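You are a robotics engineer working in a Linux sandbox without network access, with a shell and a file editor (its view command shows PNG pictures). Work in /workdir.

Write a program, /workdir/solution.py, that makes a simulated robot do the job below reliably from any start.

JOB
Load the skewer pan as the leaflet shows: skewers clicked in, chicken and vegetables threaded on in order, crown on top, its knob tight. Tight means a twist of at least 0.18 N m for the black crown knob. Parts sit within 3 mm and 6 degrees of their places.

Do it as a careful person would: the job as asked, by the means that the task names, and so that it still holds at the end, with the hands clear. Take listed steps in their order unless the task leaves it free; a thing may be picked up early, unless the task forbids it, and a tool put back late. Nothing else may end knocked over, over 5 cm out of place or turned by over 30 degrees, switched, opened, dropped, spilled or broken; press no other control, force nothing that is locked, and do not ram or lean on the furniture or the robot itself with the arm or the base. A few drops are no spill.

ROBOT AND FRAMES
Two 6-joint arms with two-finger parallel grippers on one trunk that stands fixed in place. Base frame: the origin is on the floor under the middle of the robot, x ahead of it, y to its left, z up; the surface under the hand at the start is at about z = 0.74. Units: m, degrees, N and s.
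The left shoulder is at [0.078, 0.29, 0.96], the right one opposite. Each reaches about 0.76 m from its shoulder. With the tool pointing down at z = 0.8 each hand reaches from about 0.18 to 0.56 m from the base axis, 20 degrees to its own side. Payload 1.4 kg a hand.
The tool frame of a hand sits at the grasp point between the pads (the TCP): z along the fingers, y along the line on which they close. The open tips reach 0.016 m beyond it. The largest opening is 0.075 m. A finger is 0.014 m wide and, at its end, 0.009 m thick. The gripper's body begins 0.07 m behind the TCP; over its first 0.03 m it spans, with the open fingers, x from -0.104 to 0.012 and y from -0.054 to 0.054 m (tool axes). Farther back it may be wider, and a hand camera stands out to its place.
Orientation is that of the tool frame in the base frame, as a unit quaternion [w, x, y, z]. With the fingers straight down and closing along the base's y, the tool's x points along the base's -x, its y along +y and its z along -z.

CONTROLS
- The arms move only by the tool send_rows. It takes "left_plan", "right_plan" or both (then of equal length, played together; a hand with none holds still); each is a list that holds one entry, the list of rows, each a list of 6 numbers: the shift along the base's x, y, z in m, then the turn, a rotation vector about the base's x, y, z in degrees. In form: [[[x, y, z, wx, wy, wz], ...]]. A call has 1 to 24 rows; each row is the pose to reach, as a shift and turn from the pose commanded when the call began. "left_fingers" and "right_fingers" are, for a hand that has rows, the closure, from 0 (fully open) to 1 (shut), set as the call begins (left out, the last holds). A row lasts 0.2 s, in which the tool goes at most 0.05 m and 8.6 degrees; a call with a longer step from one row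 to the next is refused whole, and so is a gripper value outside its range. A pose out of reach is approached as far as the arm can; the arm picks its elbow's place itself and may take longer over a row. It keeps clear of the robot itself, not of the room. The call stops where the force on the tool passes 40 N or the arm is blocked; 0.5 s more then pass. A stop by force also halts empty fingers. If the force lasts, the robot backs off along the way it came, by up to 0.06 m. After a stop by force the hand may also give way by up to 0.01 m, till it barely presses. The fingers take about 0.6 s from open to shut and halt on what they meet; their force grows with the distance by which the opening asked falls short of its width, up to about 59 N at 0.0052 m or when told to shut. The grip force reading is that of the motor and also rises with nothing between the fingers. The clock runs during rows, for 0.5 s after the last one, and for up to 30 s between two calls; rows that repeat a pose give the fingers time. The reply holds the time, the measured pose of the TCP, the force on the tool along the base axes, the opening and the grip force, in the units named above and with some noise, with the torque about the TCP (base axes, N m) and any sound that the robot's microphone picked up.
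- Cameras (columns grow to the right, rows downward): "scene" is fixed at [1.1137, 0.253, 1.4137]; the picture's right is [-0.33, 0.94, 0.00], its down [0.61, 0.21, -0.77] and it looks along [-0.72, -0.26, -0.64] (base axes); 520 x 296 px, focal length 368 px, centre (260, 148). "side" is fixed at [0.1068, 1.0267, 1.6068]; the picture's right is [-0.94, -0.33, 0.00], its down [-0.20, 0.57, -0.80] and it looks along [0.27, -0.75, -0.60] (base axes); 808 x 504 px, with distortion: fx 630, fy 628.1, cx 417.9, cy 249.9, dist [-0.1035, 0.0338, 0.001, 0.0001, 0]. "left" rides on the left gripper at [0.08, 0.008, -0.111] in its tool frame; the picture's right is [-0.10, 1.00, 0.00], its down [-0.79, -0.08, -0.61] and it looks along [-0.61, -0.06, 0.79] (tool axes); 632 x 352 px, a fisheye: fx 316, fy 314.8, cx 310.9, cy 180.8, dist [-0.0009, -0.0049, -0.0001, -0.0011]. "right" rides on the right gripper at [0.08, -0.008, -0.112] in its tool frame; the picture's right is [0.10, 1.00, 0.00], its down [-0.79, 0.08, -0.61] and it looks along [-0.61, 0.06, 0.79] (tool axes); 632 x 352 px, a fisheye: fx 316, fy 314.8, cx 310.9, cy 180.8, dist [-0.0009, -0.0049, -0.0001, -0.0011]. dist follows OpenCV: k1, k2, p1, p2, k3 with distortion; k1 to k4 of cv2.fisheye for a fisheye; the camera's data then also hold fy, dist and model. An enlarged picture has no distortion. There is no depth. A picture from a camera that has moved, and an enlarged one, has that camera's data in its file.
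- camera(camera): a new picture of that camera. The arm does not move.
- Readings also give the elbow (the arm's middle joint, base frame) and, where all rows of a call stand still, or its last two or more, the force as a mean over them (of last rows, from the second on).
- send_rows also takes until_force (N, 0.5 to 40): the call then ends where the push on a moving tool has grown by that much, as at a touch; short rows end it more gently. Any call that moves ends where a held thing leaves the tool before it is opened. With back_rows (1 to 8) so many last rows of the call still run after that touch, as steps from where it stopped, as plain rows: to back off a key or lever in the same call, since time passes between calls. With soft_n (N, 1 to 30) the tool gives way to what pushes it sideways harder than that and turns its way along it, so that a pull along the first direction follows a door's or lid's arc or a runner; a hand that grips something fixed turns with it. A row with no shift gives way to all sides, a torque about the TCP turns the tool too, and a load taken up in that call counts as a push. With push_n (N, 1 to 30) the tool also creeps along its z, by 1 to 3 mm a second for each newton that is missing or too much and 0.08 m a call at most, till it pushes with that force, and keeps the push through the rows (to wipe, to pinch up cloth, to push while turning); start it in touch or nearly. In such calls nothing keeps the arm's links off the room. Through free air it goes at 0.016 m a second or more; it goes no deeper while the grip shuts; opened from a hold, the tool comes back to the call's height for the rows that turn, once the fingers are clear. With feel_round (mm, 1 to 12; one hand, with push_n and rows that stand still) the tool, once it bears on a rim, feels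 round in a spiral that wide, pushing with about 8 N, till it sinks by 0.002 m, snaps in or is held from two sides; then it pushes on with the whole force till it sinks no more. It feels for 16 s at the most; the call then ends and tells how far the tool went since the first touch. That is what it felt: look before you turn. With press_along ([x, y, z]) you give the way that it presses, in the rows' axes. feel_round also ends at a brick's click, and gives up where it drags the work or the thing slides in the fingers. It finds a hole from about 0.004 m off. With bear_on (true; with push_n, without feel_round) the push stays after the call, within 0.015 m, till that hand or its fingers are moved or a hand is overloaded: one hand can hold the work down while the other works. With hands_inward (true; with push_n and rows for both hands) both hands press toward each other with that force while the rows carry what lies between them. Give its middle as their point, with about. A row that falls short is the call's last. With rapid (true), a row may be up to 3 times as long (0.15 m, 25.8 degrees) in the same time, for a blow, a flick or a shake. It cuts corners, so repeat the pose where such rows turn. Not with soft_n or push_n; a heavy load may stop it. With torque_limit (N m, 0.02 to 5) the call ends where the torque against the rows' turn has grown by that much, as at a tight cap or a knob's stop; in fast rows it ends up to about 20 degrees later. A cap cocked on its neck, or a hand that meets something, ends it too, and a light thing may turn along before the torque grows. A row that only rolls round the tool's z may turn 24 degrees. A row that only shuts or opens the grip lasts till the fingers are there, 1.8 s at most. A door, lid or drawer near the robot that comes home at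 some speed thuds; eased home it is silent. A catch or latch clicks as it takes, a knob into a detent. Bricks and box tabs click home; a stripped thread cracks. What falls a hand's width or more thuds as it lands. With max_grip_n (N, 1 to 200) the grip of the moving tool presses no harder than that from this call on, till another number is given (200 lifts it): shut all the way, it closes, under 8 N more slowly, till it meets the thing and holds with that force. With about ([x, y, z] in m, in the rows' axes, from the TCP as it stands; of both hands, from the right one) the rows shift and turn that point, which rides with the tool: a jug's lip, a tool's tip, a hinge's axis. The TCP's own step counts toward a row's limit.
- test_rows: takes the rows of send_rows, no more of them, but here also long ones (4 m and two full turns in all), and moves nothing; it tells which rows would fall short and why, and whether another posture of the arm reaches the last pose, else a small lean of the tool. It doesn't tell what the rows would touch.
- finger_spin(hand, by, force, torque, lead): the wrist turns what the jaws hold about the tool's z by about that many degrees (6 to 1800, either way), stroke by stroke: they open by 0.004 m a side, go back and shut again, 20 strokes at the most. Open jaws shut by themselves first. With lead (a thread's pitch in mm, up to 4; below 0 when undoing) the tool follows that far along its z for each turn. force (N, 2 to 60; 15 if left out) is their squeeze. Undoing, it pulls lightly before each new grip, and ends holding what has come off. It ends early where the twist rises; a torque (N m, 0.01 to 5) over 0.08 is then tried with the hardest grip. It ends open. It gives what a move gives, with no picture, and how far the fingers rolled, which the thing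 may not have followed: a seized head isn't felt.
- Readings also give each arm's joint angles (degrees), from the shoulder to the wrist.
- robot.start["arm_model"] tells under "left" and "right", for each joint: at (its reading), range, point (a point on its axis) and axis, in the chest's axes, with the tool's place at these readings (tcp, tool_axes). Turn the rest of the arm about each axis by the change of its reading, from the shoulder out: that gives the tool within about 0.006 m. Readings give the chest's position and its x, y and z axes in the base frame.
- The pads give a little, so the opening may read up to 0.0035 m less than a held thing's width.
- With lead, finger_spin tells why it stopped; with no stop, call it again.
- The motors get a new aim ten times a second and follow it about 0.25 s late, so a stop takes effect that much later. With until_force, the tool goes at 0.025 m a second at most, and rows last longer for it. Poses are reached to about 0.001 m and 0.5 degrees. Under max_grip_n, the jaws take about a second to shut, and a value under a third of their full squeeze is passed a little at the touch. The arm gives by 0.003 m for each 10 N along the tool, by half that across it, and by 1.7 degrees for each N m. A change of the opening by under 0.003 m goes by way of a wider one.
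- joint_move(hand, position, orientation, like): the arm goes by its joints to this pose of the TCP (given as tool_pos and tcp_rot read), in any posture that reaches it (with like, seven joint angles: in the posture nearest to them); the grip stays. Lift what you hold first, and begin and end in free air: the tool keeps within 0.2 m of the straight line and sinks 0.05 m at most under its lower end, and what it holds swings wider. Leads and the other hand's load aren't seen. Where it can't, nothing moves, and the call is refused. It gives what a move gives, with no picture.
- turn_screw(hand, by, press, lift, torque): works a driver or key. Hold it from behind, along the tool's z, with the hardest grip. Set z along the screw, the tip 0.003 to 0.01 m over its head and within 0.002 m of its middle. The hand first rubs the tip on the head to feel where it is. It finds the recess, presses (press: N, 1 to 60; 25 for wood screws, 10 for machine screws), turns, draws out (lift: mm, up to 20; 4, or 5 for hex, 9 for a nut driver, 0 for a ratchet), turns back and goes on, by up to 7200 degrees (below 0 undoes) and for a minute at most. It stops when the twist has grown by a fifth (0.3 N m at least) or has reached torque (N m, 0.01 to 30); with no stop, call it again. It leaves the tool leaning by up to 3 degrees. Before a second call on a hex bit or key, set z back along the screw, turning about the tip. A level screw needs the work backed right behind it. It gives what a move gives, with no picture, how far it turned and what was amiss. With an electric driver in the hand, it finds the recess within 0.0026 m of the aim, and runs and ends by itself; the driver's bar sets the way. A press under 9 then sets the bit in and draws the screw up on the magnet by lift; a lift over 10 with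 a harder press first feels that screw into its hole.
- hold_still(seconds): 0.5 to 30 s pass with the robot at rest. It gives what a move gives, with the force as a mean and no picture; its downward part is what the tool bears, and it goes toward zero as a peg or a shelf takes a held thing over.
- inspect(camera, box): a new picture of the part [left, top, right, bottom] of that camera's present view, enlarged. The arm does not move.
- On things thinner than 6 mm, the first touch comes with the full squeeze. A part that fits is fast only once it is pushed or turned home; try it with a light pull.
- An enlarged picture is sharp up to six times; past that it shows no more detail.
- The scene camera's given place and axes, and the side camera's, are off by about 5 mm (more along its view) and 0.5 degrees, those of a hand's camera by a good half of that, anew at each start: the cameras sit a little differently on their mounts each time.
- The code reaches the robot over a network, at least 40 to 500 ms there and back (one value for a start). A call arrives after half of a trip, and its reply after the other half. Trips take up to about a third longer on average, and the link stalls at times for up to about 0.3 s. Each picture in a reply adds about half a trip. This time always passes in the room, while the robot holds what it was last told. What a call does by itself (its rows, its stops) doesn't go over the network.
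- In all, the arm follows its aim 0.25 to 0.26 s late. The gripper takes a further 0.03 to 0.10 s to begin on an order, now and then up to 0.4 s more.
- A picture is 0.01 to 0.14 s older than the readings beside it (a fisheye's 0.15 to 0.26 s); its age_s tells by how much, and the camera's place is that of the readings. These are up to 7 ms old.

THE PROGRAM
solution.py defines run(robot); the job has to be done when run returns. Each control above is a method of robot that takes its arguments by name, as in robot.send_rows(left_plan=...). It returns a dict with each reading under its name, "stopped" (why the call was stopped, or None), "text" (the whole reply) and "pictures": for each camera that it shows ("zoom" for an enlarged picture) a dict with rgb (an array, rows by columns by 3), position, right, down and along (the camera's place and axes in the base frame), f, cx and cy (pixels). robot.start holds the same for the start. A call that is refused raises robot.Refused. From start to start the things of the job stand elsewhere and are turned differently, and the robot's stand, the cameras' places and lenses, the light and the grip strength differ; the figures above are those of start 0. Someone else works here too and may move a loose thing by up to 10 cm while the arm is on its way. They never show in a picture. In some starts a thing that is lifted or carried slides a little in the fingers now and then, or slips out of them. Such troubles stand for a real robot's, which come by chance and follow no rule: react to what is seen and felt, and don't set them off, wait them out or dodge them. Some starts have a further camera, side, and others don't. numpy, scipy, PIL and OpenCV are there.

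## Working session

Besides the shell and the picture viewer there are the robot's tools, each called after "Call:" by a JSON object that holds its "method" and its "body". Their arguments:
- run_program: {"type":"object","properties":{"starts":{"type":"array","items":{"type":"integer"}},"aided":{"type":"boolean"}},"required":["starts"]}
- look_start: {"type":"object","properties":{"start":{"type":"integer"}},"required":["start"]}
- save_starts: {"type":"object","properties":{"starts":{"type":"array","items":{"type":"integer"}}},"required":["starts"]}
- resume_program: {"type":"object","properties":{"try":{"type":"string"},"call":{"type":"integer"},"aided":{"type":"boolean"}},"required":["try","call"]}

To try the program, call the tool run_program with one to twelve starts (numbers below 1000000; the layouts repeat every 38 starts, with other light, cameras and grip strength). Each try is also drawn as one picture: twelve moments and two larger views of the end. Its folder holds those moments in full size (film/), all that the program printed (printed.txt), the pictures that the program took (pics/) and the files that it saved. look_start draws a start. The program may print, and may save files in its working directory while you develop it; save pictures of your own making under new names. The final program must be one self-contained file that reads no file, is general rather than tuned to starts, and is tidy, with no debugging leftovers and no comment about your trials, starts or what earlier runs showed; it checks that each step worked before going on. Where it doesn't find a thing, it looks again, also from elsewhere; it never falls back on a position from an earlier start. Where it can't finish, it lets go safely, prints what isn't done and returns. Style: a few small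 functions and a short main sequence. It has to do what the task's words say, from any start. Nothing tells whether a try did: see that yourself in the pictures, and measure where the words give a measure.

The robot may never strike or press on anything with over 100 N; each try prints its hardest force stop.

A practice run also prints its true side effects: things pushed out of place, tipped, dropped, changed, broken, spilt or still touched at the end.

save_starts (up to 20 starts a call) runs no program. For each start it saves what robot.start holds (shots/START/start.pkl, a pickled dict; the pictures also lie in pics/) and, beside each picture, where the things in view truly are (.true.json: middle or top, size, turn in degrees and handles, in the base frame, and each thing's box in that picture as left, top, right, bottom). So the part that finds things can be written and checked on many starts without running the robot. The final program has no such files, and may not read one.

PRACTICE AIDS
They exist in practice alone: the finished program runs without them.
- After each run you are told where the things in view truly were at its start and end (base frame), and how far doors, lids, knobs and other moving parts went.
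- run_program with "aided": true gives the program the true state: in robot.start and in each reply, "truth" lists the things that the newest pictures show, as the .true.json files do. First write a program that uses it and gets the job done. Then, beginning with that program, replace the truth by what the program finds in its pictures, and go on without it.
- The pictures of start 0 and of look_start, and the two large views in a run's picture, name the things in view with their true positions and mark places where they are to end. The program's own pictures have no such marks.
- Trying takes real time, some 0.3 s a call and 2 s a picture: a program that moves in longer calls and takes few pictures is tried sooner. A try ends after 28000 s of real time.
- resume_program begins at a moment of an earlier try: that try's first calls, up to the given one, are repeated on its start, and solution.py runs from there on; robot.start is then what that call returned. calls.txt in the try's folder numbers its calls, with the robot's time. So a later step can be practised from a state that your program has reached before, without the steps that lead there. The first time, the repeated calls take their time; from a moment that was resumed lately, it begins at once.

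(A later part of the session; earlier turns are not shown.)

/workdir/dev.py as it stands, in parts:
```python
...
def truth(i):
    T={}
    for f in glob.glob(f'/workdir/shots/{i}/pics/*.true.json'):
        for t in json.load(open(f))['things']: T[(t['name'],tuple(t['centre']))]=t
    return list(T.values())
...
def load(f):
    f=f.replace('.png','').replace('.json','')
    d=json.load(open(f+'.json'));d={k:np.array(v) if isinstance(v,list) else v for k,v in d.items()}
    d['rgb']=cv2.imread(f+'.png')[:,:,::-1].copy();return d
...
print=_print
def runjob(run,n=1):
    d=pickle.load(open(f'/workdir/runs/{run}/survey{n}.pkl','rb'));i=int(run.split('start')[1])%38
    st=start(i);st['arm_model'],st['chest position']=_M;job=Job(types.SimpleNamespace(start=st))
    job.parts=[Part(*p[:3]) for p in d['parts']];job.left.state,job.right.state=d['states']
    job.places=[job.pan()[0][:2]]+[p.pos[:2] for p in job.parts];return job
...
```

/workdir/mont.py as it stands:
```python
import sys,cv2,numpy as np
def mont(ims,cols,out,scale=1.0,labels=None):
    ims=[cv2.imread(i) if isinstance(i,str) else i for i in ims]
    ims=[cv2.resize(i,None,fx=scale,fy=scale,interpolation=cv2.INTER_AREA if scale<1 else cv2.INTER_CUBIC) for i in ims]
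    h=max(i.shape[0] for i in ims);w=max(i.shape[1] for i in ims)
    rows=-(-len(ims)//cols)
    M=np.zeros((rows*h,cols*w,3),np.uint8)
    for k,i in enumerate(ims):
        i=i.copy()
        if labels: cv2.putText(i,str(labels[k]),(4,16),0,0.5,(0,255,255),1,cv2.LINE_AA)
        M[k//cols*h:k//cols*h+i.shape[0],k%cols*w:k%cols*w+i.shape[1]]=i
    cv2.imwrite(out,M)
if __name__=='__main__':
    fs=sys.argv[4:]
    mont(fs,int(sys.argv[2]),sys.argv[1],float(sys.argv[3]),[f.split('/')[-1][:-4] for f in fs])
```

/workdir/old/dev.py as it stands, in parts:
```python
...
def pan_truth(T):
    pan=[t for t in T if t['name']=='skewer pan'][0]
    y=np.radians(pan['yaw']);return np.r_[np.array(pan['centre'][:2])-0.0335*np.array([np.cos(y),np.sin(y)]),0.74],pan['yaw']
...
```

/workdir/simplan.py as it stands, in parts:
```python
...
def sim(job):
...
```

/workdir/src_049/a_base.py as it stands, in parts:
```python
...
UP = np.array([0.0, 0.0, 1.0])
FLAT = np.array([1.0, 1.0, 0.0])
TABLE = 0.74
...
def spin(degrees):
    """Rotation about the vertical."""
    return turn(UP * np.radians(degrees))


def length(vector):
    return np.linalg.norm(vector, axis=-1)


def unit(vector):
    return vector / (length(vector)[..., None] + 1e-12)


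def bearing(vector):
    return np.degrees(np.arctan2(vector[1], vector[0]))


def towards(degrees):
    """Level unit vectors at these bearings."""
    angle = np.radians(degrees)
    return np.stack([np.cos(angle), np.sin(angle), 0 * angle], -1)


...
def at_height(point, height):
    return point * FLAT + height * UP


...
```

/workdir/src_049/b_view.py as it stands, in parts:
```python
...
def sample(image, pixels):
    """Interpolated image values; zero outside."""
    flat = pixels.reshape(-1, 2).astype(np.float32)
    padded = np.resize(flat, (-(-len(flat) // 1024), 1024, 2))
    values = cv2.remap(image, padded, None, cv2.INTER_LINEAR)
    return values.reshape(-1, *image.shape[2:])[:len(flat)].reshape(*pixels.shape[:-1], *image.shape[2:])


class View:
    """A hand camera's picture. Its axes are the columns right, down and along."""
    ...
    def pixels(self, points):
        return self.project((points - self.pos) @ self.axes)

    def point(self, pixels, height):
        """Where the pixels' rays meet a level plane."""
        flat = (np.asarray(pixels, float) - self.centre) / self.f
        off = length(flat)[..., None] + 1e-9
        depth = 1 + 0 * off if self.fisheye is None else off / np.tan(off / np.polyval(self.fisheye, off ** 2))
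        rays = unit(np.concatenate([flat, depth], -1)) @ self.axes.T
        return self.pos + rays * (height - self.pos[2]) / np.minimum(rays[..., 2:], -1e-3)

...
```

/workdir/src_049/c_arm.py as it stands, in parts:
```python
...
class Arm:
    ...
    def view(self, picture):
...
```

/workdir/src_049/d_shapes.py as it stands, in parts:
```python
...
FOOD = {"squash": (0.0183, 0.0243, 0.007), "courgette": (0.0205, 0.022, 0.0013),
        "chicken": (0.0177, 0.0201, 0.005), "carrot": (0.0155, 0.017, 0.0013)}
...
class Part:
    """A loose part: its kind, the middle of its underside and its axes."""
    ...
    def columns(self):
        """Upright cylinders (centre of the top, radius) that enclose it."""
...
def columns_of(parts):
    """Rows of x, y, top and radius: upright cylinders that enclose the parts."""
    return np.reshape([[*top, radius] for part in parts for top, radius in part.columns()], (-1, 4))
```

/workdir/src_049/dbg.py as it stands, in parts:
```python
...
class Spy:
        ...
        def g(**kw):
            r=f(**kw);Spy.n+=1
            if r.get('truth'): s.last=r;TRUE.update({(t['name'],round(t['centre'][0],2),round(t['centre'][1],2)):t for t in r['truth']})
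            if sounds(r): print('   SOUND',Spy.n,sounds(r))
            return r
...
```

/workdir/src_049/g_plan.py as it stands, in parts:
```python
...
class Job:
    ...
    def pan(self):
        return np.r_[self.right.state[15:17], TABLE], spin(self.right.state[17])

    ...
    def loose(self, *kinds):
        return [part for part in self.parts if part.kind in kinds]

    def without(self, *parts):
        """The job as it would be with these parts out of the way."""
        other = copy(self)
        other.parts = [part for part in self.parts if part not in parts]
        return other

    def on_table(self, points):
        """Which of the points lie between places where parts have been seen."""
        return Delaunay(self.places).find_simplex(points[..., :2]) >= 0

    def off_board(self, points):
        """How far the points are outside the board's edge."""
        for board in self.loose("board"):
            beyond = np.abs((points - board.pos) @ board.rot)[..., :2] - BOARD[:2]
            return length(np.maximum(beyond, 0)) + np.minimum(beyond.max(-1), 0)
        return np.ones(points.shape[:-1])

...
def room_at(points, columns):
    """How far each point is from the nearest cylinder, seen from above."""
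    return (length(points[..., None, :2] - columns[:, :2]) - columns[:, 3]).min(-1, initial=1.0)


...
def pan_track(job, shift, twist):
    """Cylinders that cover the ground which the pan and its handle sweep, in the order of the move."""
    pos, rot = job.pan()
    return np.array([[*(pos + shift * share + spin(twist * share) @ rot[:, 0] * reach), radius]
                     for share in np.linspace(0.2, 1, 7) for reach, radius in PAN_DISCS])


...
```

View /workdir/runs/050_start15/pics/000_scene.png

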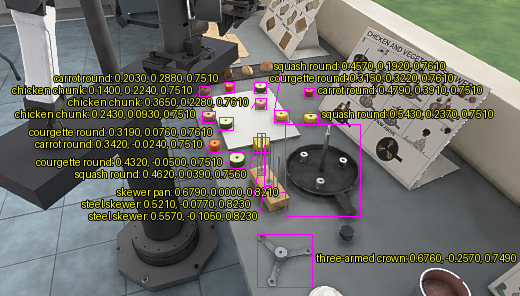

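```bash
cd /workdir; grep -E 'STEP|TROUB|PARTS|plan|Not done|CRASH|SOUND' runs/046_start167/log.txt | cut -c1-260 | head -70; cat dev.py | head -90; cat stress.py
```

```text
PARTS 18 ['crow 0.81 t0 13', 'bloc 0.86 t0 [ 559.0 -105.0]', 'squa 0.86 t17 1', 'cour 0.86 t4 4', 'squa 0.87 t0 4', 'skew 0.93 t0 47', 'skew 0.79 t0 2', 'skew 0.97 t1 3', 'carr 0.85 t1 6', 'carr 0.88 t9 5', 'cour 0.83 t0 4', 'squa 0.91 t2 4', 'carr 0.72 t6 2',
STEP skewer 2 201.8
TROUBLE Looking again, as no skewer is found within reach
PARTS 18 ['boar 0.76 t0 [359.0 171.0]', 'crow 0.82 t0 14', 'bloc 0.93 t0 [ 558.0 -105.0]', 'cour 0.83 t0 2', 'cour 0.91 t4 4', 'squa 0.87 t16 2', 'carr 0.90 t1 3', 'skew 0.94 t0 46', 'skew 0.94 t0 2', 'skew 0.96 t1 2', 'cour 0.85 t0 4', 'squa 0.91 t2 4', 'squa
STEP skewer 2 425.9
TROUBLE Looking again, as no skewer is found within reach
PARTS 18 ['boar 0.76 t0 [359.0 171.0]', 'crow 0.80 t1 14', 'knob 0.75 t0 [ 773.0 -147.0]', 'skew 0.87 t0 5', 'skew 0.86 t1 5', 'cour 0.82 t6 1', 'carr 0.91 t2 4', 'squa 0.86 t17 1', 'squa 0.83 t1 4', 'bloc 0.77 t0 [ 556.0 -101.0]', 'skew 0.99 t0 41', 'cour 0.8
STEP skewer 2 628.7
TROUBLE Looking again, as no skewer is found within reach
PARTS 18 ['boar 0.76 t0 [359.0 171.0]', 'knob 0.75 t0 [ 771.0 -149.0]', 'bloc 0.93 t0 [ 557.0 -106.0]', 'cour 0.87 t4 2', 'squa 0.85 t16 2', 'skew 0.92 t0 46', 'skew 0.96 t0 1', 'skew 0.92 t1 2', 'crow 0.71 t0 14', 'carr 0.85 t1 4', 'squa 0.94 t3 3', 'cour 0.8
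STEP skewer 2 825.8
TROUBLE Looking again, as no skewer is found within reach
PARTS 18 ['boar 0.76 t0 [359.0 171.0]', 'crow 0.76 t1 15', 'cour 0.86 t5 3', 'squa 0.86 t18 2', 'cour 0.81 t1 1', 'squa 0.82 t1 5', 'carr 0.91 t1 2', 'skew 0.82 t0 2', 'skew 0.92 t1 3', 'skew 0.97 t0 42', 'carr 0.95 t3 2', 'chic 0.90 t2 2', 'carr 0.63 t5 4', '
STEP skewer 2 1075.1
TROUBLE Looking again, as no skewer is found within reach
Not done: skewer 2, skewer 1, skewer 3, squash on skewer 2, courgette on skewer 1, chicken on skewer 3, carrot on skewer 2, chicken on skewer 1, courgette on skewer 3, courgette on skewer 2, carrot on skewer 1, squash on skewer 3, chicken on skewer 2, squash o
import pickle,json,glob,sys,os,types
for f in sorted(glob.glob('/workdir/src/[a-z]_*.py'))+['/workdir/src/dbg.py']: exec(compile(open(f).read(),f,'exec'))
from mont import mont
OUT='/workdir/pics/'
np.set_printoptions(suppress=True,linewidth=200,precision=2,floatmode='fixed')
def truth(i):
    T={}
    for f in glob.glob(f'/workdir/shots/{i}/pics/*.true.json'):
        for t in json.load(open(f))['things']: T[(t['name'],tuple(t['centre']))]=t
    return list(T.values())
def start(i): return pickle.load(open(f'/workdir/shots/{i}/start.pkl','rb'))
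def load(f):
    f=f.replace('.png','').replace('.json','')
    d=json.load(open(f+'.json'));d={k:np.array(v) if isinstance(v,list) else v for k,v in d.items()}
    d['rgb']=cv2.imread(f+'.png')[:,:,::-1].copy();return d
_M=pickle.load(open('/workdir/runs/012_start30/cal.pkl','rb'))[4:6]
def mkarm(side,i=0):
    st=start(i);st['arm_model'],st['chest position']=_M
    return Arm(types.SimpleNamespace(start=st),side)
def views(run):
    """Logged views of a run as View objects (needs the calls' pictures in order)."""
    log=pickle.load(open(f'/workdir/runs/{run}/views.pkl','rb'))
    files=[f for f in sorted(glob.glob(f'/workdir/runs/{run}/pics/*.png'),key=lambda f:int(os.path.basename(f).split('_')[0])) if not os.path.basename(f).startswith('000') and 'scene' not in f and 'side' not in f]
    cs=[int(l.split()[0]) for l in open(f'/workdir/runs/{run}/calls.txt') if l.split()[-1] in ('camera','inspect')]
    files=[files[np.searchsorted(cs,l['n'],'right')-1] for l in log] if len(files)!=len(log) else files
    out=[]
    for l,f in zip(log,files):
        v=View(load(f),l['pos'],l['axes']);v.log=l;v.file=f;pos,rot=l['tool']
        body = np.array([[x, y, z] for x in (-0.06, 0.014) for y in (-0.055, 0.055) for z in (-0.064, -0.1)])
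        for corners in finger(1, l['gap']), finger(-1, l['gap']), body: v.hide(corners @ rot.T + pos)
        out.append(v)
    return out
def ortho(v,c,half,n=400):
    g=np.mgrid[half:-half:n*1j,half:-half:n*1j].transpose(1,2,0)
    return sample(v.rgb,v.pixels(c+np.concatenate([g,0*g[...,:1]],-1)))
def mkjob(i):
    st=start(i);st['arm_model'],st['chest position']=_M;T=truth(i)
    sk=sorted([t for t in T if 'steel' in t['name']],key=lambda t:-t['centre'][1])
    st['truth']=[t for t in T if 'steel' not in t['name']]+sk
    robot=types.SimpleNamespace(start=st);job=Job(robot);job.parts=true_parts(robot)
    c,yaw=pan_truth({'truth':[t for t in T if t['name']=='skewer pan']})
    for A in job.left,job.right: A.state[15:]=[*c[:2],yaw]
    return job
print=_print
def runjob(run,n=1):
    d=pickle.load(open(f'/workdir/runs/{run}/survey{n}.pkl','rb'));i=int(run.split('start')[1])%38
    st=start(i);st['arm_model'],st['chest position']=_M;job=Job(types.SimpleNamespace(start=st))
    job.parts=[Part(*p[:3]) for p in d['parts']];job.left.state,job.right.state=d['states']
    job.places=[job.pan()[0][:2]]+[p.pos[:2] for p in job.parts];return job
def drawjob(job,extra=[]):
    im=np.full((400,640,3),90,np.uint8);px=lambda p:(int(320-p[1]*500),int(440-p[0]*500))
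    for b in job.loose('board'): [cv2.circle(im,px(p),1,(255,255,255),-1) for p in board_shape(0)[:,0]@b.rot.T+b.pos]
    for c in job.columns(): cv2.circle(im,px(c),int(c[3]*500),(0,255,255),1)
    for c in extra: cv2.circle(im,px(c),int(c[3]*500) if len(c)>3 else 4,(255,0,255),1)
    return im
_trace=trace
def trace(*a): pass
def trace_tint(*a): pass
def trace_peaks(*a): pass
# offline planner stress: surveyed layouts, jittered, one thing moved
from simplan import *
import builtins,traceback;P=builtins.print
runs={}
for f in sorted(glob.glob('runs/0[2-4]*_start*/survey1.pkl')):
    r=f.split('/')[1]
    try: j=runjob(r)
    except Exception: continue
    if not j.missing() and j.loose('board') and j.loose('block'): runs[int(r.split('start')[1])%38]=r
def make(seed):
    rng=np.random.default_rng(seed);L=[l for l in sorted(runs) if l!=15];l=L[seed%len(L)];job=runjob(runs[l])
    a,d,c=rng.uniform(-3,3),rng.uniform(-.012,.012,3)*FLAT,np.array([.4,0,0])
    for p in job.parts: p.pos,p.rot=c+spin(a)@(p.pos-c)+d,spin(a)@p.rot
    job.right.state[15:17]=(c+spin(a)@(job.pan()[0]-c)+d)[:2];job.right.state[17]+=a
    job.places=[job.pan()[0][:2]]+[p.pos[:2] for p in job.parts];tag=''
    p=rng.choice(job.loose('knob','crown',*FOOD)+[None]*2)
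    for _ in range(50):
        s=towards(rng.uniform(0,360))*rng.uniform(.04,.1)
        if p is None:
            tr=pan_track(job,s,0)[-4:]
            if (np.minimum(room_at(tr,columns_of(job.parts)),job.off_board(tr[:,:3]))-tr[:,3]).min()>.005: job.right.state[15:17]+=s[:2];tag='pan';break
        elif room_at(p.pos+s,job.columns(p))>(.07 if p.kind=='crown' else .03) and abs(job.off_board(p.pos+s))>(.07 if p.kind=='crown' else .025) and job.on_table(p.pos+s*.5):
            p.pos=at_height(p.pos+s,TABLE+.01*(job.off_board(p.pos+s)<0));p.rot=spin(bearing(p.rot[:,0]));tag=p.kind;break
    job.places=[job.pan()[0][:2]]+[p.pos[:2] for p in job.parts]
    return job,'%d L%d %s'%(seed,l,tag)
if __name__=='__main__':
  P(len(runs),[l for l in range(38) if l not in runs],flush=True)
  for seed in eval(sys.argv[1]):
    job,tag=make(seed);out.clear();t=time.time();res='OK'
    try: sim(job)
    except Trouble as e: res='FAIL '+str(e)
    except Exception: res='CRASH '+traceback.format_exc()
    P(tag,res,'%ds'%(time.time()-t),''.join(o if o[0] in '>,' else ' '+o for o in out),flush=True)
```

```bash
cd /workdir; for d in runs/0[3-4]*_start*; do [ -f $d/log.txt ] || continue; if grep -qE 'left the tool|not come along|not seen in the fingers' $d/log.txt; then echo "== $d $(tail -1 $d/log.txt | cut -c1-40)"; awk '/^STEP/{s=$0} /^plan/{p=$0} /TROUBLE.*(left the tool|not come along|not seen in the fingers)/{print "   " s " | " p " | " substr($0,1,90)}' $d/log.txt; fi; done; ls -d runs/0[3-4]*_start* | wc -l
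```

```text
== runs/033_start19 Not done: courgette on skewer 2, squash 
   STEP courgette on skewer 3 485.8 | plan deliver [(19, -15)] | TROUBLE Looking again, as the right arm was stopped: stopped in row 8 (right hand): the he
== runs/039_start9   votes [2.9 0.2 0.1] t 271.8 p [ 461.7 
== runs/040_start17 Not done: knob, tight
   STEP knob 1432.9 | plan deliver [(31, 0)] | TROUBLE Looking again, as the right arm was stopped: stopped in row 3 (right hand): the he
== runs/043_start88 The pan is loaded.
   STEP courgette on skewer 3 858.4 | plan put [360.0 170.0 750.0] [(10, -30)] | TROUBLE Looking again, as the left arm was stopped: stopped in row 8 (left hand): the held
== runs/044_start134 Not done: carrot on skewer 3, squash on 
   STEP chicken on skewer 3 339.7 | plan pass left [(-20, 45)] | TROUBLE Looking again, as the left arm was stopped: stopped in row 4 (left hand): the held
== runs/046_start177 The pan is loaded.
   STEP crown 2038.5 | plan crown 14.2 [(30, -15)] | TROUBLE Looking again, as the crown has not come along
   STEP crown 2038.5 | plan crown 14.2 [(30, -15)] | TROUBLE Looking again, as the right arm was stopped: stopped in row 2 (right hand): the he
== runs/048_start184 The pan is loaded.
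   STEP chicken on skewer 2 1383.1 | plan pass left [(10, 60)] | TROUBLE the left arm was stopped: stopped in row 6 (left hand): the held thing left the to
109
```

```bash
cd /workdir; cat > lay.py <<'E'
from dev import *
runs={}
for f in sorted(glob.glob('runs/0[2-4]*_start*/survey1.pkl')):
    r=f.split('/')[1]
    try: j=runjob(r)
    except Exception: continue
    if j.loose('board') and j.loose('block') and j.loose('knob') and j.loose('crown'): runs[int(r.split('start')[1])%38]=r
for l in range(38):
    T=truth(l);c,yaw=pan_truth({'truth':[t for t in T if t['name']=='skewer pan']})
    F=np.array([t['centre'] for t in T if t['name'].split()[0] in FOOD])
    s='%2d pan %4.0f %4.0f yaw %4.0f r %.2f | food minx %.2f maxr %.2f'%(l,c[0]*1e3,c[1]*1e3,yaw,length((c-[.06,-.3,0])*FLAT),F[:,0].min(),np.minimum(length((F-[.06,.3,0])*FLAT),length((F-[.06,-.3,0])*FLAT)).max())
    if l in runs:
        j=runjob(runs[l]);b=j.loose('board')[0];k=j.loose('knob')[0];bl=j.loose('block')[0];cr=j.loose('crown')[0]
        s+=' | board %4.0f %4.0f %4.0f | block %4.0f %4.0f %4.0f | knob %4.0f %4.0f r %.2f | crown %4.0f %4.0f'%(*b.pos[:2]*1e3,(bearing(b.rot[:,0])+90)%180-90,*bl.pos[:2]*1e3,(bearing(bl.rot[:,0])+90)%180-90,*k.pos[:2]*1e3,length((k.pos-[.06,-.3,0])*FLAT),*cr.pos[:2]*1e3)
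    print(s)
E
python lay.py
```

```text
 0 pan  555 -132 yaw  -97 r 0.52 | food minx 0.28 maxr 0.62 | board  430  220   -1 | block  343 -106   18 | knob  475 -259 r 0.42 | crown  334 -296
 1 pan  513  -50 yaw  -90 r 0.52 | food minx 0.26 maxr 0.55 | board  423  269    1 | block  313  -32    2 | knob  538 -279 r 0.48 | crown  335 -206
 2 pan  425 -117 yaw  -84 r 0.41 | food minx 0.17 maxr 0.49 | board  325  215   -1 | block  259  -43    3 | knob  355 -262 r 0.30 | crown  235 -234
 3 pan  494  -60 yaw  -96 r 0.50 | food minx 0.23 maxr 0.60 | board  372  266    0 | block  282  -54  -26 | knob  394 -194 r 0.35 | crown  282 -223
 4 pan  448 -181 yaw  -97 r 0.41 | food minx 0.18 maxr 0.54 | board  326  170   -1 | block  220 -159  -10 | knob  436  -33 r 0.46 | crown  233 -312
 5 pan  558 -104 yaw  -89 r 0.54 | food minx 0.27 maxr 0.60 | board  442  218   -1 | block  351  -88    0 | knob  499 -306 r 0.44 | crown  331 -303
 6 pan  513 -200 yaw  -90 r 0.46 | food minx 0.28 maxr 0.65 | board  421  119   -1 | block  354 -208   25 | knob  508 -401 r 0.46 | crown  328 -410
 7 pan  598 -159 yaw  -98 r 0.56 | food minx 0.32 maxr 0.65 | board  473  167   -0 | block  399 -150   15 | knob  418  -22 r 0.45 | crown  367 -346
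 8 pan  477  -94 yaw  -87 r 0.47 | food minx 0.23 maxr 0.57 | board  373  217   -0 | block  274 -123  -11 | knob  550 -322 r 0.49 | crown  274 -332
 9 pan  585 -182 yaw  -84 r 0.54 | food minx 0.33 maxr 0.67 | board  470  114   -0 | block  397 -203  -11 | knob  561 -402 r 0.51 | crown  364 -390
10 pan  543 -200 yaw  -93 r 0.49 | food minx 0.26 maxr 0.67 | board  420  120   -1 | block  341 -158  -31 | knob  516 -462 r 0.48 | crown  338 -374
11 pan  483 -198 yaw  -88 r 0.44 | food minx 0.23 maxr 0.60 | board  367  115   -0 | block  251 -121    1 | knob  422 -434 r 0.39 | crown  261 -364
12 pan  552  -57 yaw  -98 r 0.55 | food minx 0.27 maxr 0.58 | board  421  275    1 | block  382  -45    9 | knob  526 -230 r 0.47 | crown  327 -222
13 pan  508 -145 yaw -105 r 0.47 | food minx 0.23 maxr 0.55 | board  372  167   -1 | block  260 -111   -5 | knob  507 -341 r 0.45 | crown  272 -311
14 pan  480    4 yaw  -91 r 0.52 | food minx 0.24 maxr 0.56 | board  370  292   -1 | block  275   11  -35 | knob  481 -207 r 0.43 | crown  285 -187
15 pan  655   24 yaw  -45 r 0.68 | food minx 0.14 maxr 0.49 | board  359  171   45 | block  559 -105   52 | knob  776 -145 r 0.73 | crown  663 -261
16 pan  495 -171 yaw  -77 r 0.45 | food minx 0.22 maxr 0.58 | board  370  168    0 | block  255 -166    6 | knob  348 -237 r 0.29 | crown  262 -356
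17 pan  573 -252 yaw  -89 r 0.52 | food minx 0.32 maxr 0.64 | board  474   69   -1 | block  419 -262   -3 | knob  570 -124 r 0.54 | crown  382 -419
18 pan  562 -155 yaw  -96 r 0.52 | food minx 0.26 maxr 0.66 | board  419  168    0 | block  350 -148   -2 | knob  439 -279 r 0.38 | crown  301 -327
19 pan  534 -129 yaw  -74 r 0.50 | food minx 0.30 maxr 0.59 | board  422  215   -1 | block  325 -101   -7 | knob  407 -140 r 0.38 | crown  328 -284
20 pan  413 -150 yaw  -90 r 0.38 | food minx 0.17 maxr 0.52 | board  323  169   -0 | block  226 -157   -4 | knob  428 -371 r 0.37 | crown  219 -307
21 pan  644 -157 yaw  -88 r 0.60 | food minx 0.37 maxr 0.72 | board  520  168    0 | block  469 -154    4 | knob  698 -401 r 0.65 | crown  450 -342
22 pan  564 -103 yaw  -93 r 0.54 | food minx 0.27 maxr 0.65 | board  426  217   -1 | block  336 -113   -8 | knob  428 -242 r 0.37 | crown  325 -284
23 pan  513    1 yaw  -90 r 0.54 | food minx 0.28 maxr 0.59 | board  422  318    1 | block  335   -2   29 | knob  551 -244 r 0.49 | crown  336 -195
24 pan  456 -225 yaw  -79 r 0.40 | food minx 0.15 maxr 0.56 | board  323  108   -0 | block  293 -151    8 | knob  267 -305 r 0.21 | crown  224 -411
25 pan  628 -129 yaw  -87 r 0.59 | food minx 0.37 maxr 0.70 | board  525  220   -0 | block  415  -95   -6 | knob  555 -279 r 0.49 | crown  464 -287
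26 pan  537  -33 yaw  -87 r 0.55 | food minx 0.29 maxr 0.64 | board  414  246   -4 | block  328  -67  -29 | knob  539 -315 r 0.48 | crown  331 -246
27 pan  546 -140 yaw  -95 r 0.51 | food minx 0.28 maxr 0.60 | board  427  154   -0 | block  367 -165    3 | knob  511 -332 r 0.45 | crown  331 -337
28 pan  529 -152 yaw  -83 r 0.49 | food minx 0.26 maxr 0.61 | board  421  163   -1 | block  313 -140   13 | knob  585 -402 r 0.53 | crown  320 -309
29 pan  490   12 yaw  -88 r 0.53 | food minx 0.23 maxr 0.52 | board  378  314   -1 | block  305  -15  -25 | knob  394 -226 r 0.34 | crown  263 -177
30 pan  463 -100 yaw  -90 r 0.45 | food minx 0.23 maxr 0.56 | board  373  219   -0 | block  277 -110    6 | knob  447 -311 r 0.39 | crown  266 -261
31 pan  608 -100 yaw  -80 r 0.58 | food minx 0.32 maxr 0.67 | board  472  219    0 | block  361 -133  -13 | knob  504 -331 r 0.45 | crown  385 -287
32 pan  546  -31 yaw  -80 r 0.56 | food minx 0.26 maxr 0.55 | board  424  269    1 | block  385   26   -3 | knob  489 -258 r 0.43 | crown  330 -158
33 pan  491   25 yaw  -87 r 0.54 | food minx 0.25 maxr 0.55 | board  377  318    0 | block  263   70   -3 | knob  433 -206 r 0.38 | crown  302 -171
34 pan  463    1 yaw  -90 r 0.50 | food minx 0.23 maxr 0.55 | board  376  318    0 | block  284   -9  -12 | knob  522 -224 r 0.47 | crown  283 -202
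35 pan  521  -90 yaw  -87 r 0.51 | food minx 0.26 maxr 0.60 | board  376  216   -0 | block  309  -98  -13 | knob  389 -182 r 0.35 | crown  278 -261
36 pan  550 -196 yaw  -90 r 0.50 | food minx 0.27 maxr 0.61 | board  425  115   -1 | block  381 -195    3 | knob  502 -413 r 0.46 | crown  347 -393
37 pan  559 -138 yaw  -90 r 0.52 | food minx 0.33 maxr 0.65 | board  477  169   -1 | block  382 -157    8 | knob  470 -367 r 0.42 | crown  357 -337
```

```bash
cd /workdir; cat > stress2.py <<'E'
# offline planner stress on recombined layouts (hardware, food, knob and stand from different layouts)
from stress import *
LS=[l for l in sorted(runs) if l!=15];J={l:runjob(runs[l]) for l in LS}
def rel(l,kinds):
    j=J[l];b=j.loose('board')[0].pos*FLAT
    return [Part(p.kind,p.pos-b,p.rot) for p in j.loose(*kinds)]
def make2(seed):
    rng=np.random.default_rng(1000+seed)
    while True:
        a,b,c,d,e,s=rng.choice(LS,6);job=runjob(runs[a]);B=J[s].loose('board')[0].pos*FLAT+rng.uniform(-.008,.008,3)*FLAT
        job.right.state[15:17]+=(B-J[a].loose('board')[0].pos)[:2]
        parts=rel(a,['board'])+rel(b,FOOD)+rel(c,['block','skewer'])+rel(d,['crown'])+rel(e,['knob'])
        for p in parts: p.pos=p.pos+B
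        job.parts=parts;ok=True
        for p in job.loose('block','crown','knob',*FOOD):
            j=job.without(p,*job.loose('skewer'));C=columns_of([p])
            if p.kind in FOOD: j=j.without(*j.loose(*FOOD))
            if (room_at(C[:,:3],j.columns())-C[:,3]).min()<(.012 if p.kind!='crown' else 0): ok=False
        F=np.array([p.pos for p in job.loose(*FOOD)]);r=lambda p,A:length((p-A.base)*FLAT)
        if not ok or F[:,0].min()<.165 or np.minimum(r(F,job.left),r(F,job.right)).max()>.72 or r(job.pan()[0],job.right)>.61: continue
        if min(p.pos[0] for p in job.loose('block','crown','knob'))<.215 or r(job.loose('knob')[0].pos,job.right)>.66: continue
        break
    job.places=[job.pan()[0][:2]]+[p.pos[:2] for p in job.parts];tag=''
    p=rng.choice(job.loose('knob','crown',*FOOD)+[None]*2)
    for _ in range(50*(seed%2)):
        s=towards(rng.uniform(0,360))*rng.uniform(.04,.1)
        if p is None:
            tr=pan_track(job,s,0)[-4:]
            if (np.minimum(room_at(tr,columns_of(job.parts)),job.off_board(tr[:,:3]))-tr[:,3]).min()>.005: job.right.state[15:17]+=s[:2];tag='pan';break
        elif room_at(p.pos+s,job.columns(p))>(.07 if p.kind=='crown' else .03) and abs(job.off_board(p.pos+s))>(.07 if p.kind=='crown' else .025) and job.on_table(p.pos+s*.5):
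            p.pos=at_height(p.pos+s,TABLE+.01*(job.off_board(p.pos+s)<0));p.rot=spin(bearing(p.rot[:,0]));tag=p.kind;break
    job.places=[job.pan()[0][:2]]+[p.pos[:2] for p in job.parts]
    return job,'%d r%.2f %s'%(seed,r(job.pan()[0],job.right),tag)
if __name__=='__main__':
  for seed in eval(sys.argv[1]):
    job,tag=make2(seed);out.clear();t=time.time();res='OK'
    try: sim(job)
    except Trouble as e: res='FAIL '+str(e)
    except Exception: res='CRASH '+traceback.format_exc()
    P(tag,res,'%ds'%(time.time()-t),''.join(o if o[0] in '>,' else ' '+o for o in out),flush=True)
E
export OMP_NUM_THREADS=1 OPENBLAS_NUM_THREADS=1; (python stress2.py 'range(0,60)' > s2a.log 2>&1 &) ; (python stress2.py 'range(60,120)' > s2b.log 2>&1 &); sleep 420; cut -c1-110 s2a.log s2b.log
```

```text
0 r0.56  OK 67s  (s90 t0) pan0.47 rem0| | ske20, ske10, ske10, squ25, chi30, Lcou10>10 cou20, car25, Lcou10>10
1 r0.55 carrot OK 84s  (s89 t0) pan0.47 rem0| | ske20, ske10, ske10, Lsqu10>10 squ25, chi30, Lcou30>30 cou20, 
2 r0.54  OK 89s  kno35>35 (s40 t0) pan0.50 rem22| | ske35, ske20, ske10, squ30, chi30, Lcou10>5 cou10, car30, 
3 r0.53 squash OK 72s  (s69 t0) pan0.46 rem0| | ske20, ske10, ske10, squ25, Lchi25>30 chi20, cou25, Lcar0>5 ca
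4 r0.47  OK 82s  pan0.47 rem19| | ske25, ske10, ske10, squ30, chi15, Lcou30>25 cou20, car30, Lcou10>10 cou20, 
60 r0.48  OK 67s  pan0.48 rem2| | ske25, ske15, ske10, squ30, Lchi10>25 chi20, cou30, Lcar10>10 car30, cou30, 
61 r0.40 carrot OK 25s  pan0.40 rem0| | ske10, ske10, ske10, squ20, chi25, cou30, car10, cou10, Lchi10>10 chi1
62 r0.48  OK 57s  (s30 t0) pan0.46 rem0| | ske20, ske10, ske10, squ25, Lchi10>15 chi20, Lcou10>25 cou25, car30
63 r0.53 pan OK 60s  (s90 t0) pan0.44 rem0| | ske20, ske10, ske10, squ30, cou10, Lchi25>30 chi20, car30, Lchi-
64 r0.51  OK 65s  (s50 t0) pan0.47 rem0| | ske20, ske10, ske10, squ25, Lchi10>10 chi10, cou25, car25, Lcou35>3
65 r0.58 courgette OK 114s  (s119 t0) pan0.46 rem0| | ske20, ske10, ske10, squ25, Lchi10>25 chi10, Lcou10>10 c
```

```bash
cd /workdir; sleep 560; cut -c1-70 s2a.log s2b.log | grep -vc ' OK '; cat s2a.log s2b.log | wc -l; grep -hv ' OK ' s2a.log s2b.log | cut -c1-500
```

```text
0
31
```

```bash
cd /workdir; cat > slipview.py <<'E'
import sys,glob,os,re
from PIL import Image,ImageDraw
# find the call at which the held thing left: look for the jump into a survey, by the printed order not available -> list time gaps
for s in sys.argv[1:]:
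    L=[l.split() for l in open('runs/%s/calls.txt'%s)]
    print(s,len(L),L[:2])
E
python slipview.py 049_start191; cat runs/049_start191/printed.txt; ls runs/049_start191/pics | head; python - <<'E'
import json,glob
f=sorted(glob.glob('/workdir/runs/049_start191/pics/*zoom.json'))[5];print(open(f).read()[:600])
E
```

```text
049_start191 1234 [['1', '3.7', 's', 'send_rows'], ['2', '9.3', 's', 'send_rows']]
Setback: the fingers do not get round the skewer
Setback: the courgette is not where it was
Setback: the right arm was stopped: stopped in row 8 (right hand): the held thing left the tool; the commanded pose is now the measured one
The pan is loaded.
000_left.json
000_left.png
000_right.json
000_right.png
000_scene.json
000_scene.png
000_side.json
000_side.png
005_right.json
005_right.png
{"position": [0.3901, -0.1332, 1.1741], "right": [-0.8658, -0.3917, -0.3114], "down": [-0.4865, 0.8043, 0.3412], "along": [0.1168, 0.4469, -0.8869], "f": 1927.2, "cx": 238.3, "cy": 110.0, "age_s": 0.186}
```

```bash
cd /workdir; ls -d runs/00[0-9]_* | tr '\n' ' '; echo; for d in runs/00[1-6]_*; do echo $d $(ls $d/pics/*zoom.png 2>/dev/null | wc -l); done | tr '\n' ';'; ls pics | head -60 | tr '\n' ' '; cat shots/3/pics/000_scene.true.json | head -c 1500
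```

```text
runs/003_start0 runs/004_start0 runs/005_start15 runs/005_start16 runs/005_start26 runs/005_start32 runs/006_start0 runs/007_start0 runs/008_start0 runs/009_start11 
runs/003_start0 4;runs/004_start0 0;runs/005_start15 0;runs/005_start16 0;runs/005_start26 0;runs/005_start32 0;runs/006_start0 0;d.png m.png m1.png m2.png s0_left.png s0_right.png s0_scene.png s0_side.png scenes0.png scenes20.png t001_courgette.jpg t002_face.jpg t003_chicken.jpg t004_face.jpg t005_carrot.jpg t006_face.jpg t007_squash.jpg t008_face.jpg t009_squash.jpg t010_face.jpg t011_carrot.jpg t012_face.jpg t013_courgette.jpg t014_face.jpg t015_chicken.jpg t016_face.jpg t017_squash.jpg t018_face.jpg t019_carrot.jpg t020_face.jpg t021_courgette.jpg t022_face.jpg t023_chicken.jpg t024_face.jpg t025_squash.jpg t026_face.jpg t027_carrot.jpg t028_face.jpg t029_courgette.jpg t030_face.jpg t031_chicken.jpg t032_face.jpg t033_squash.jpg t034_face.jpg t035_carrot.jpg t036_face.jpg t037_courgette.jpg t038_face.jpg t039_chicken.jpg t040_face.jpg t041_chicken.jpg t042_face.jpg t043_courgette.jpg t044_face.jpg t045_squash.jpg t046_face.jpg t047_carrot.jpg t048_face.jpg t049_courgette.jpg t050_face.jpg {"time_s": 0.0, "things": [{"name": "skewer pan", "centre": [0.49, -0.093, 0.821], "size": [0.263, 0.196, 0.163], "yaw": -96.0, "tilt": 0, "foot_top_z": [0.74, 0.903], "box": [216, 72, 276, 132]}, {"name": "squash round", "centre": [0.582, 0.1, 0.751], "size": [0.048, 0.05, 0.022], "yaw": -38.0, "tilt": 0, "foot_top_z": [0.74, 0.762], "box": [190, 126, 205, 139]}, {"name": "chicken chunk", "centre": [0.233, 0.225, 0.751], "size": [0.038, 0.04, 0.022], "yaw": -20.0, "tilt": 0, "foot_top_z": [0.74, 0.762], "box": [279, 188, 294, 203]}, {"name": "courgette round", "centre": [0.441, 0.318, 0.761], "size": [0.042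, 0.044, 0.022], "yaw": -16.0, "tilt": 0, "foot_top_z": [0.75, 0.772], "box": [188, 183, 206, 200]}, {"name": "carrot round", "centre": [0.604, 0.287, 0.751], "size": [0.032, 0.034, 0.022], "yaw": 152.0, "tilt": 0, "foot_top_z": [0.74, 0.762], "box": [147, 161, 161, 175]}, {"name": "courgette round", "centre": [0.643, 0.419, 0.751], "size": [0.042, 0.044, 0.022], "yaw": 96.0, "tilt": 0, "foot_top_z": [0.74, 0.762], "box": [99, 187, 119, 205]}, {"name": "chicken chunk", "centre": [0.338, 0.466, 0.751], "size": [0.038, 0.04, 0.022], "yaw": -44.0, "tilt": 0, "foot_top_z": [0.74, 0.762], "box": [190, 245, 210, 265]}, {"name": "courgette round", "centre": [0.232, 0.352, 0.751], "size": [0.042, 0.044, 0.022], "yaw": -159.0, "tilt": 0, "foot_top_z": [0.74, 0.762], "box": [256, 223, 275, 243]}, {"name": "squash round", "centre": [0.448, 0.153, 0.761], "size": [0.048, 0.05, 0.022],
```

```bash
cd /workdir; ls runs/003_start0/pics/*zoom.png; python mont.py pics/m.png 2 1 runs/003_start0/pics/*zoom.png; python -c "
from PIL import Image;print(Image.open('pics/m.png').size)"
```

```text
runs/003_start0/pics/001_zoom.png
runs/003_start0/pics/002_zoom.png
runs/003_start0/pics/007_zoom.png
runs/003_start0/pics/008_zoom.png
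(1616, 1014)
```

View /workdir/pics/m.png

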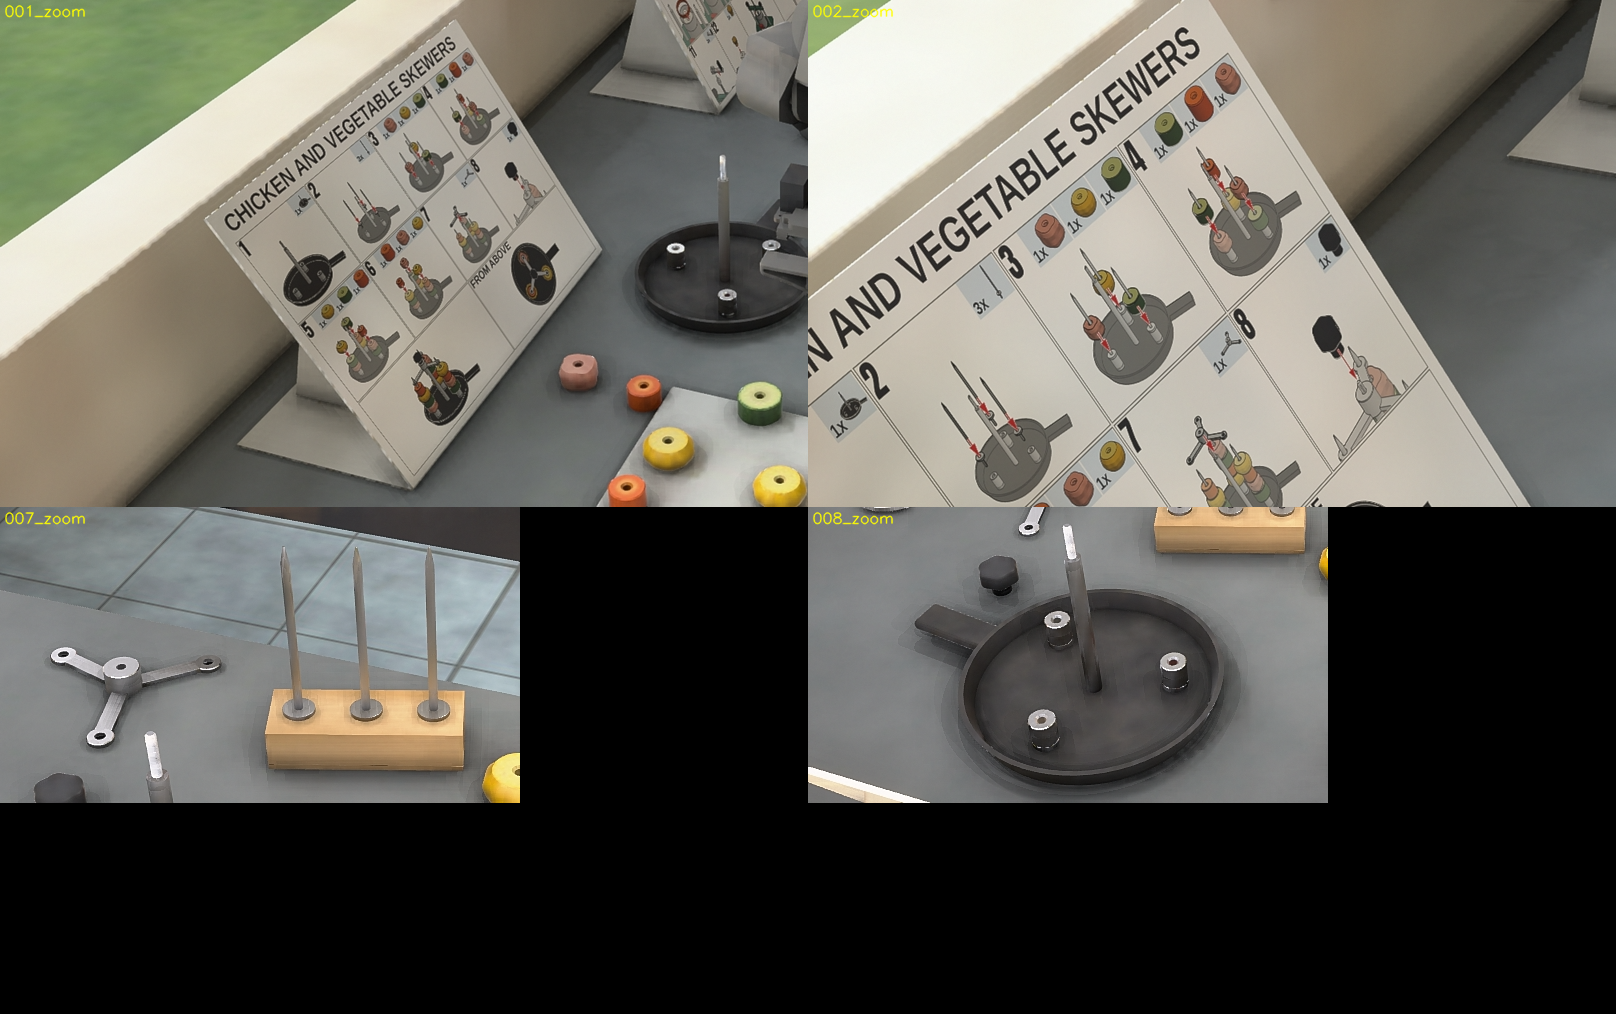

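```bash
cd /workdir; cat > leaf.py <<'E'
from dev import *
from scipy.optimize import least_squares
d=load('runs/003_start0/pics/001_zoom');v=View(d,d['position'],np.column_stack([d[k] for k in('right','down','along')]))
px=np.array([[205,218],[457,20],[602,250],[413,487.]])
BR,BL=v.point(px[2:],.742)
def corners(x):
    n=unit(np.cross(BR-BL,UP));u=x[0]*n+x[1]*UP;return np.array([BL+u,BR+u,BR,BL])
C=corners(least_squares(lambda x:(v.pixels(corners(x))-px).ravel(),[0,.2]).x);print(C)
W,H=440,330
def rect(view,C,m=0):
    s,t=np.meshgrid(np.linspace(-m,1+m,int(W*(1+2*m))),np.linspace(-m,1+m,int(H*(1+2*m))))
    return sample(view.rgb,view.pixels(C[0]+s[...,None]*(C[1]-C[0])+t[...,None]*(C[3]-C[0])))
ref=rect(v,C);sift=cv2.SIFT_create();g=lambda im:cv2.createCLAHE(2,(3,3)).apply(cv2.cvtColor(im,cv2.COLOR_RGB2GRAY))
k0,d0=sift.detectAndCompute(g(cv2.GaussianBlur(ref,(0,0),1)),None)
B0=np.array([.425,.218,0]);tiles=[];maps=[]
for l in range(38):
    best=(0,None);c=None
    for run in sorted(glob.glob('runs/0[2-4]*_start*'))[::-1]:
        if int(run.split('start')[1])%38!=l or not os.path.exists(run+'/survey1.pkl'): continue
        b=[p for p in pickle.load(open(run+'/survey1.pkl','rb'))['parts'] if p[0]=='board']
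        if not b: continue
        c=(C-B0)@spin(45*(l==15)).T+b[0][1]*FLAT;cand=[]
        for f in glob.glob(run+'/pics/*t.json'):
            if 'true' in f: continue
            j=json.load(open(f));j['rgb']=np.zeros((352,632,3),np.uint8);w=View(j,np.array(j['position']),np.column_stack([j[k] for k in('right','down','along')]))
            p=w.pixels(np.vstack([c[:2],c[2:]*.7+c[1::-1]*.3]))
            if (p>5).all() and (p<[627,347]).all(): cand.append((cv2.contourArea(p.astype(np.float32)),f,w))
        for a,f,w in sorted(cand,key=lambda t:-t[0])[:6]:
            w.rgb=load(f)['rgb'];im=rect(w,c,.25);k,dd=sift.detectAndCompute(g(im),None)
            if dd is None: continue
            m=[a for a,b in cv2.BFMatcher().knnMatch(d0,dd,k=2) if a.distance<.8*b.distance]
            if len(m)<10: continue
            Hm,inl=cv2.findHomography(np.float32([k[x.trainIdx].pt for x in m]),np.float32([k0[x.queryIdx].pt for x in m]),cv2.RANSAC,3)
            if Hm is not None and inl.sum()>best[0]: best=(inl.sum(),cv2.warpPerspective(im,Hm,(W,H)))
        if best[0]>25: break
    print(l,best[0],end='; ');maps.append(best[1])
pickle.dump((ref,maps),open('leaf.pkl','wb'))
E
python leaf.py 2>&1 | tail -8; python - <<'E'
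import pickle,cv2,numpy as np
ref,maps=pickle.load(open('/workdir/leaf.pkl','rb'));T=[]
for l,m in enumerate([ref]+maps):
    m=np.zeros_like(ref) if m is None else m
    t=np.hstack([m[38:135,215:430],m[130:227,10:225]]).astype(np.float32);t=np.clip(t*215/np.maximum(np.percentile(t.reshape(-1,3),70,axis=0),1),0,255).astype(np.uint8)
    h=cv2.cvtColor(t,cv2.COLOR_RGB2HSV);h[...,1]=np.clip(h[...,1]*1.7,0,255);t=cv2.cvtColor(h,cv2.COLOR_HSV2BGR)
    cv2.putText(t,str(l-1),(2,92),0,.5,(255,0,0),2);T.append(t)
T+=[0*T[0]]*(-len(T)%4)
cv2.imwrite('/workdir/pics/m.png',np.vstack([np.hstack(T[i:i+4]) for i in range(0,len(T),4)]))
E
```

```text
Traceback (most recent call last):
  File "/workdir/leaf.py", line 3, in <module>
    d=load('runs/003_start0/pics/001_zoom');v=View(d,d['position'],np.column_stack([d[k] for k in('right','down','along')]))
  File "/workdir/dev.py", line 14, in load
    d=json.load(open(f+'.json'));d={k:np.array(v) if isinstance(v,list) else v for k,v in d.items()}
                ~~~~^^^^^^^^^^^
FileNotFoundError: [Errno 2] No such file or directory: 'runs/003_start0/pics/001_zoom.json'Traceback (most recent call last):
  File "<stdin>", line 2, in <module>
FileNotFoundError: [Errno 2] No such file or directory: '/workdir/leaf.pkl'
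```

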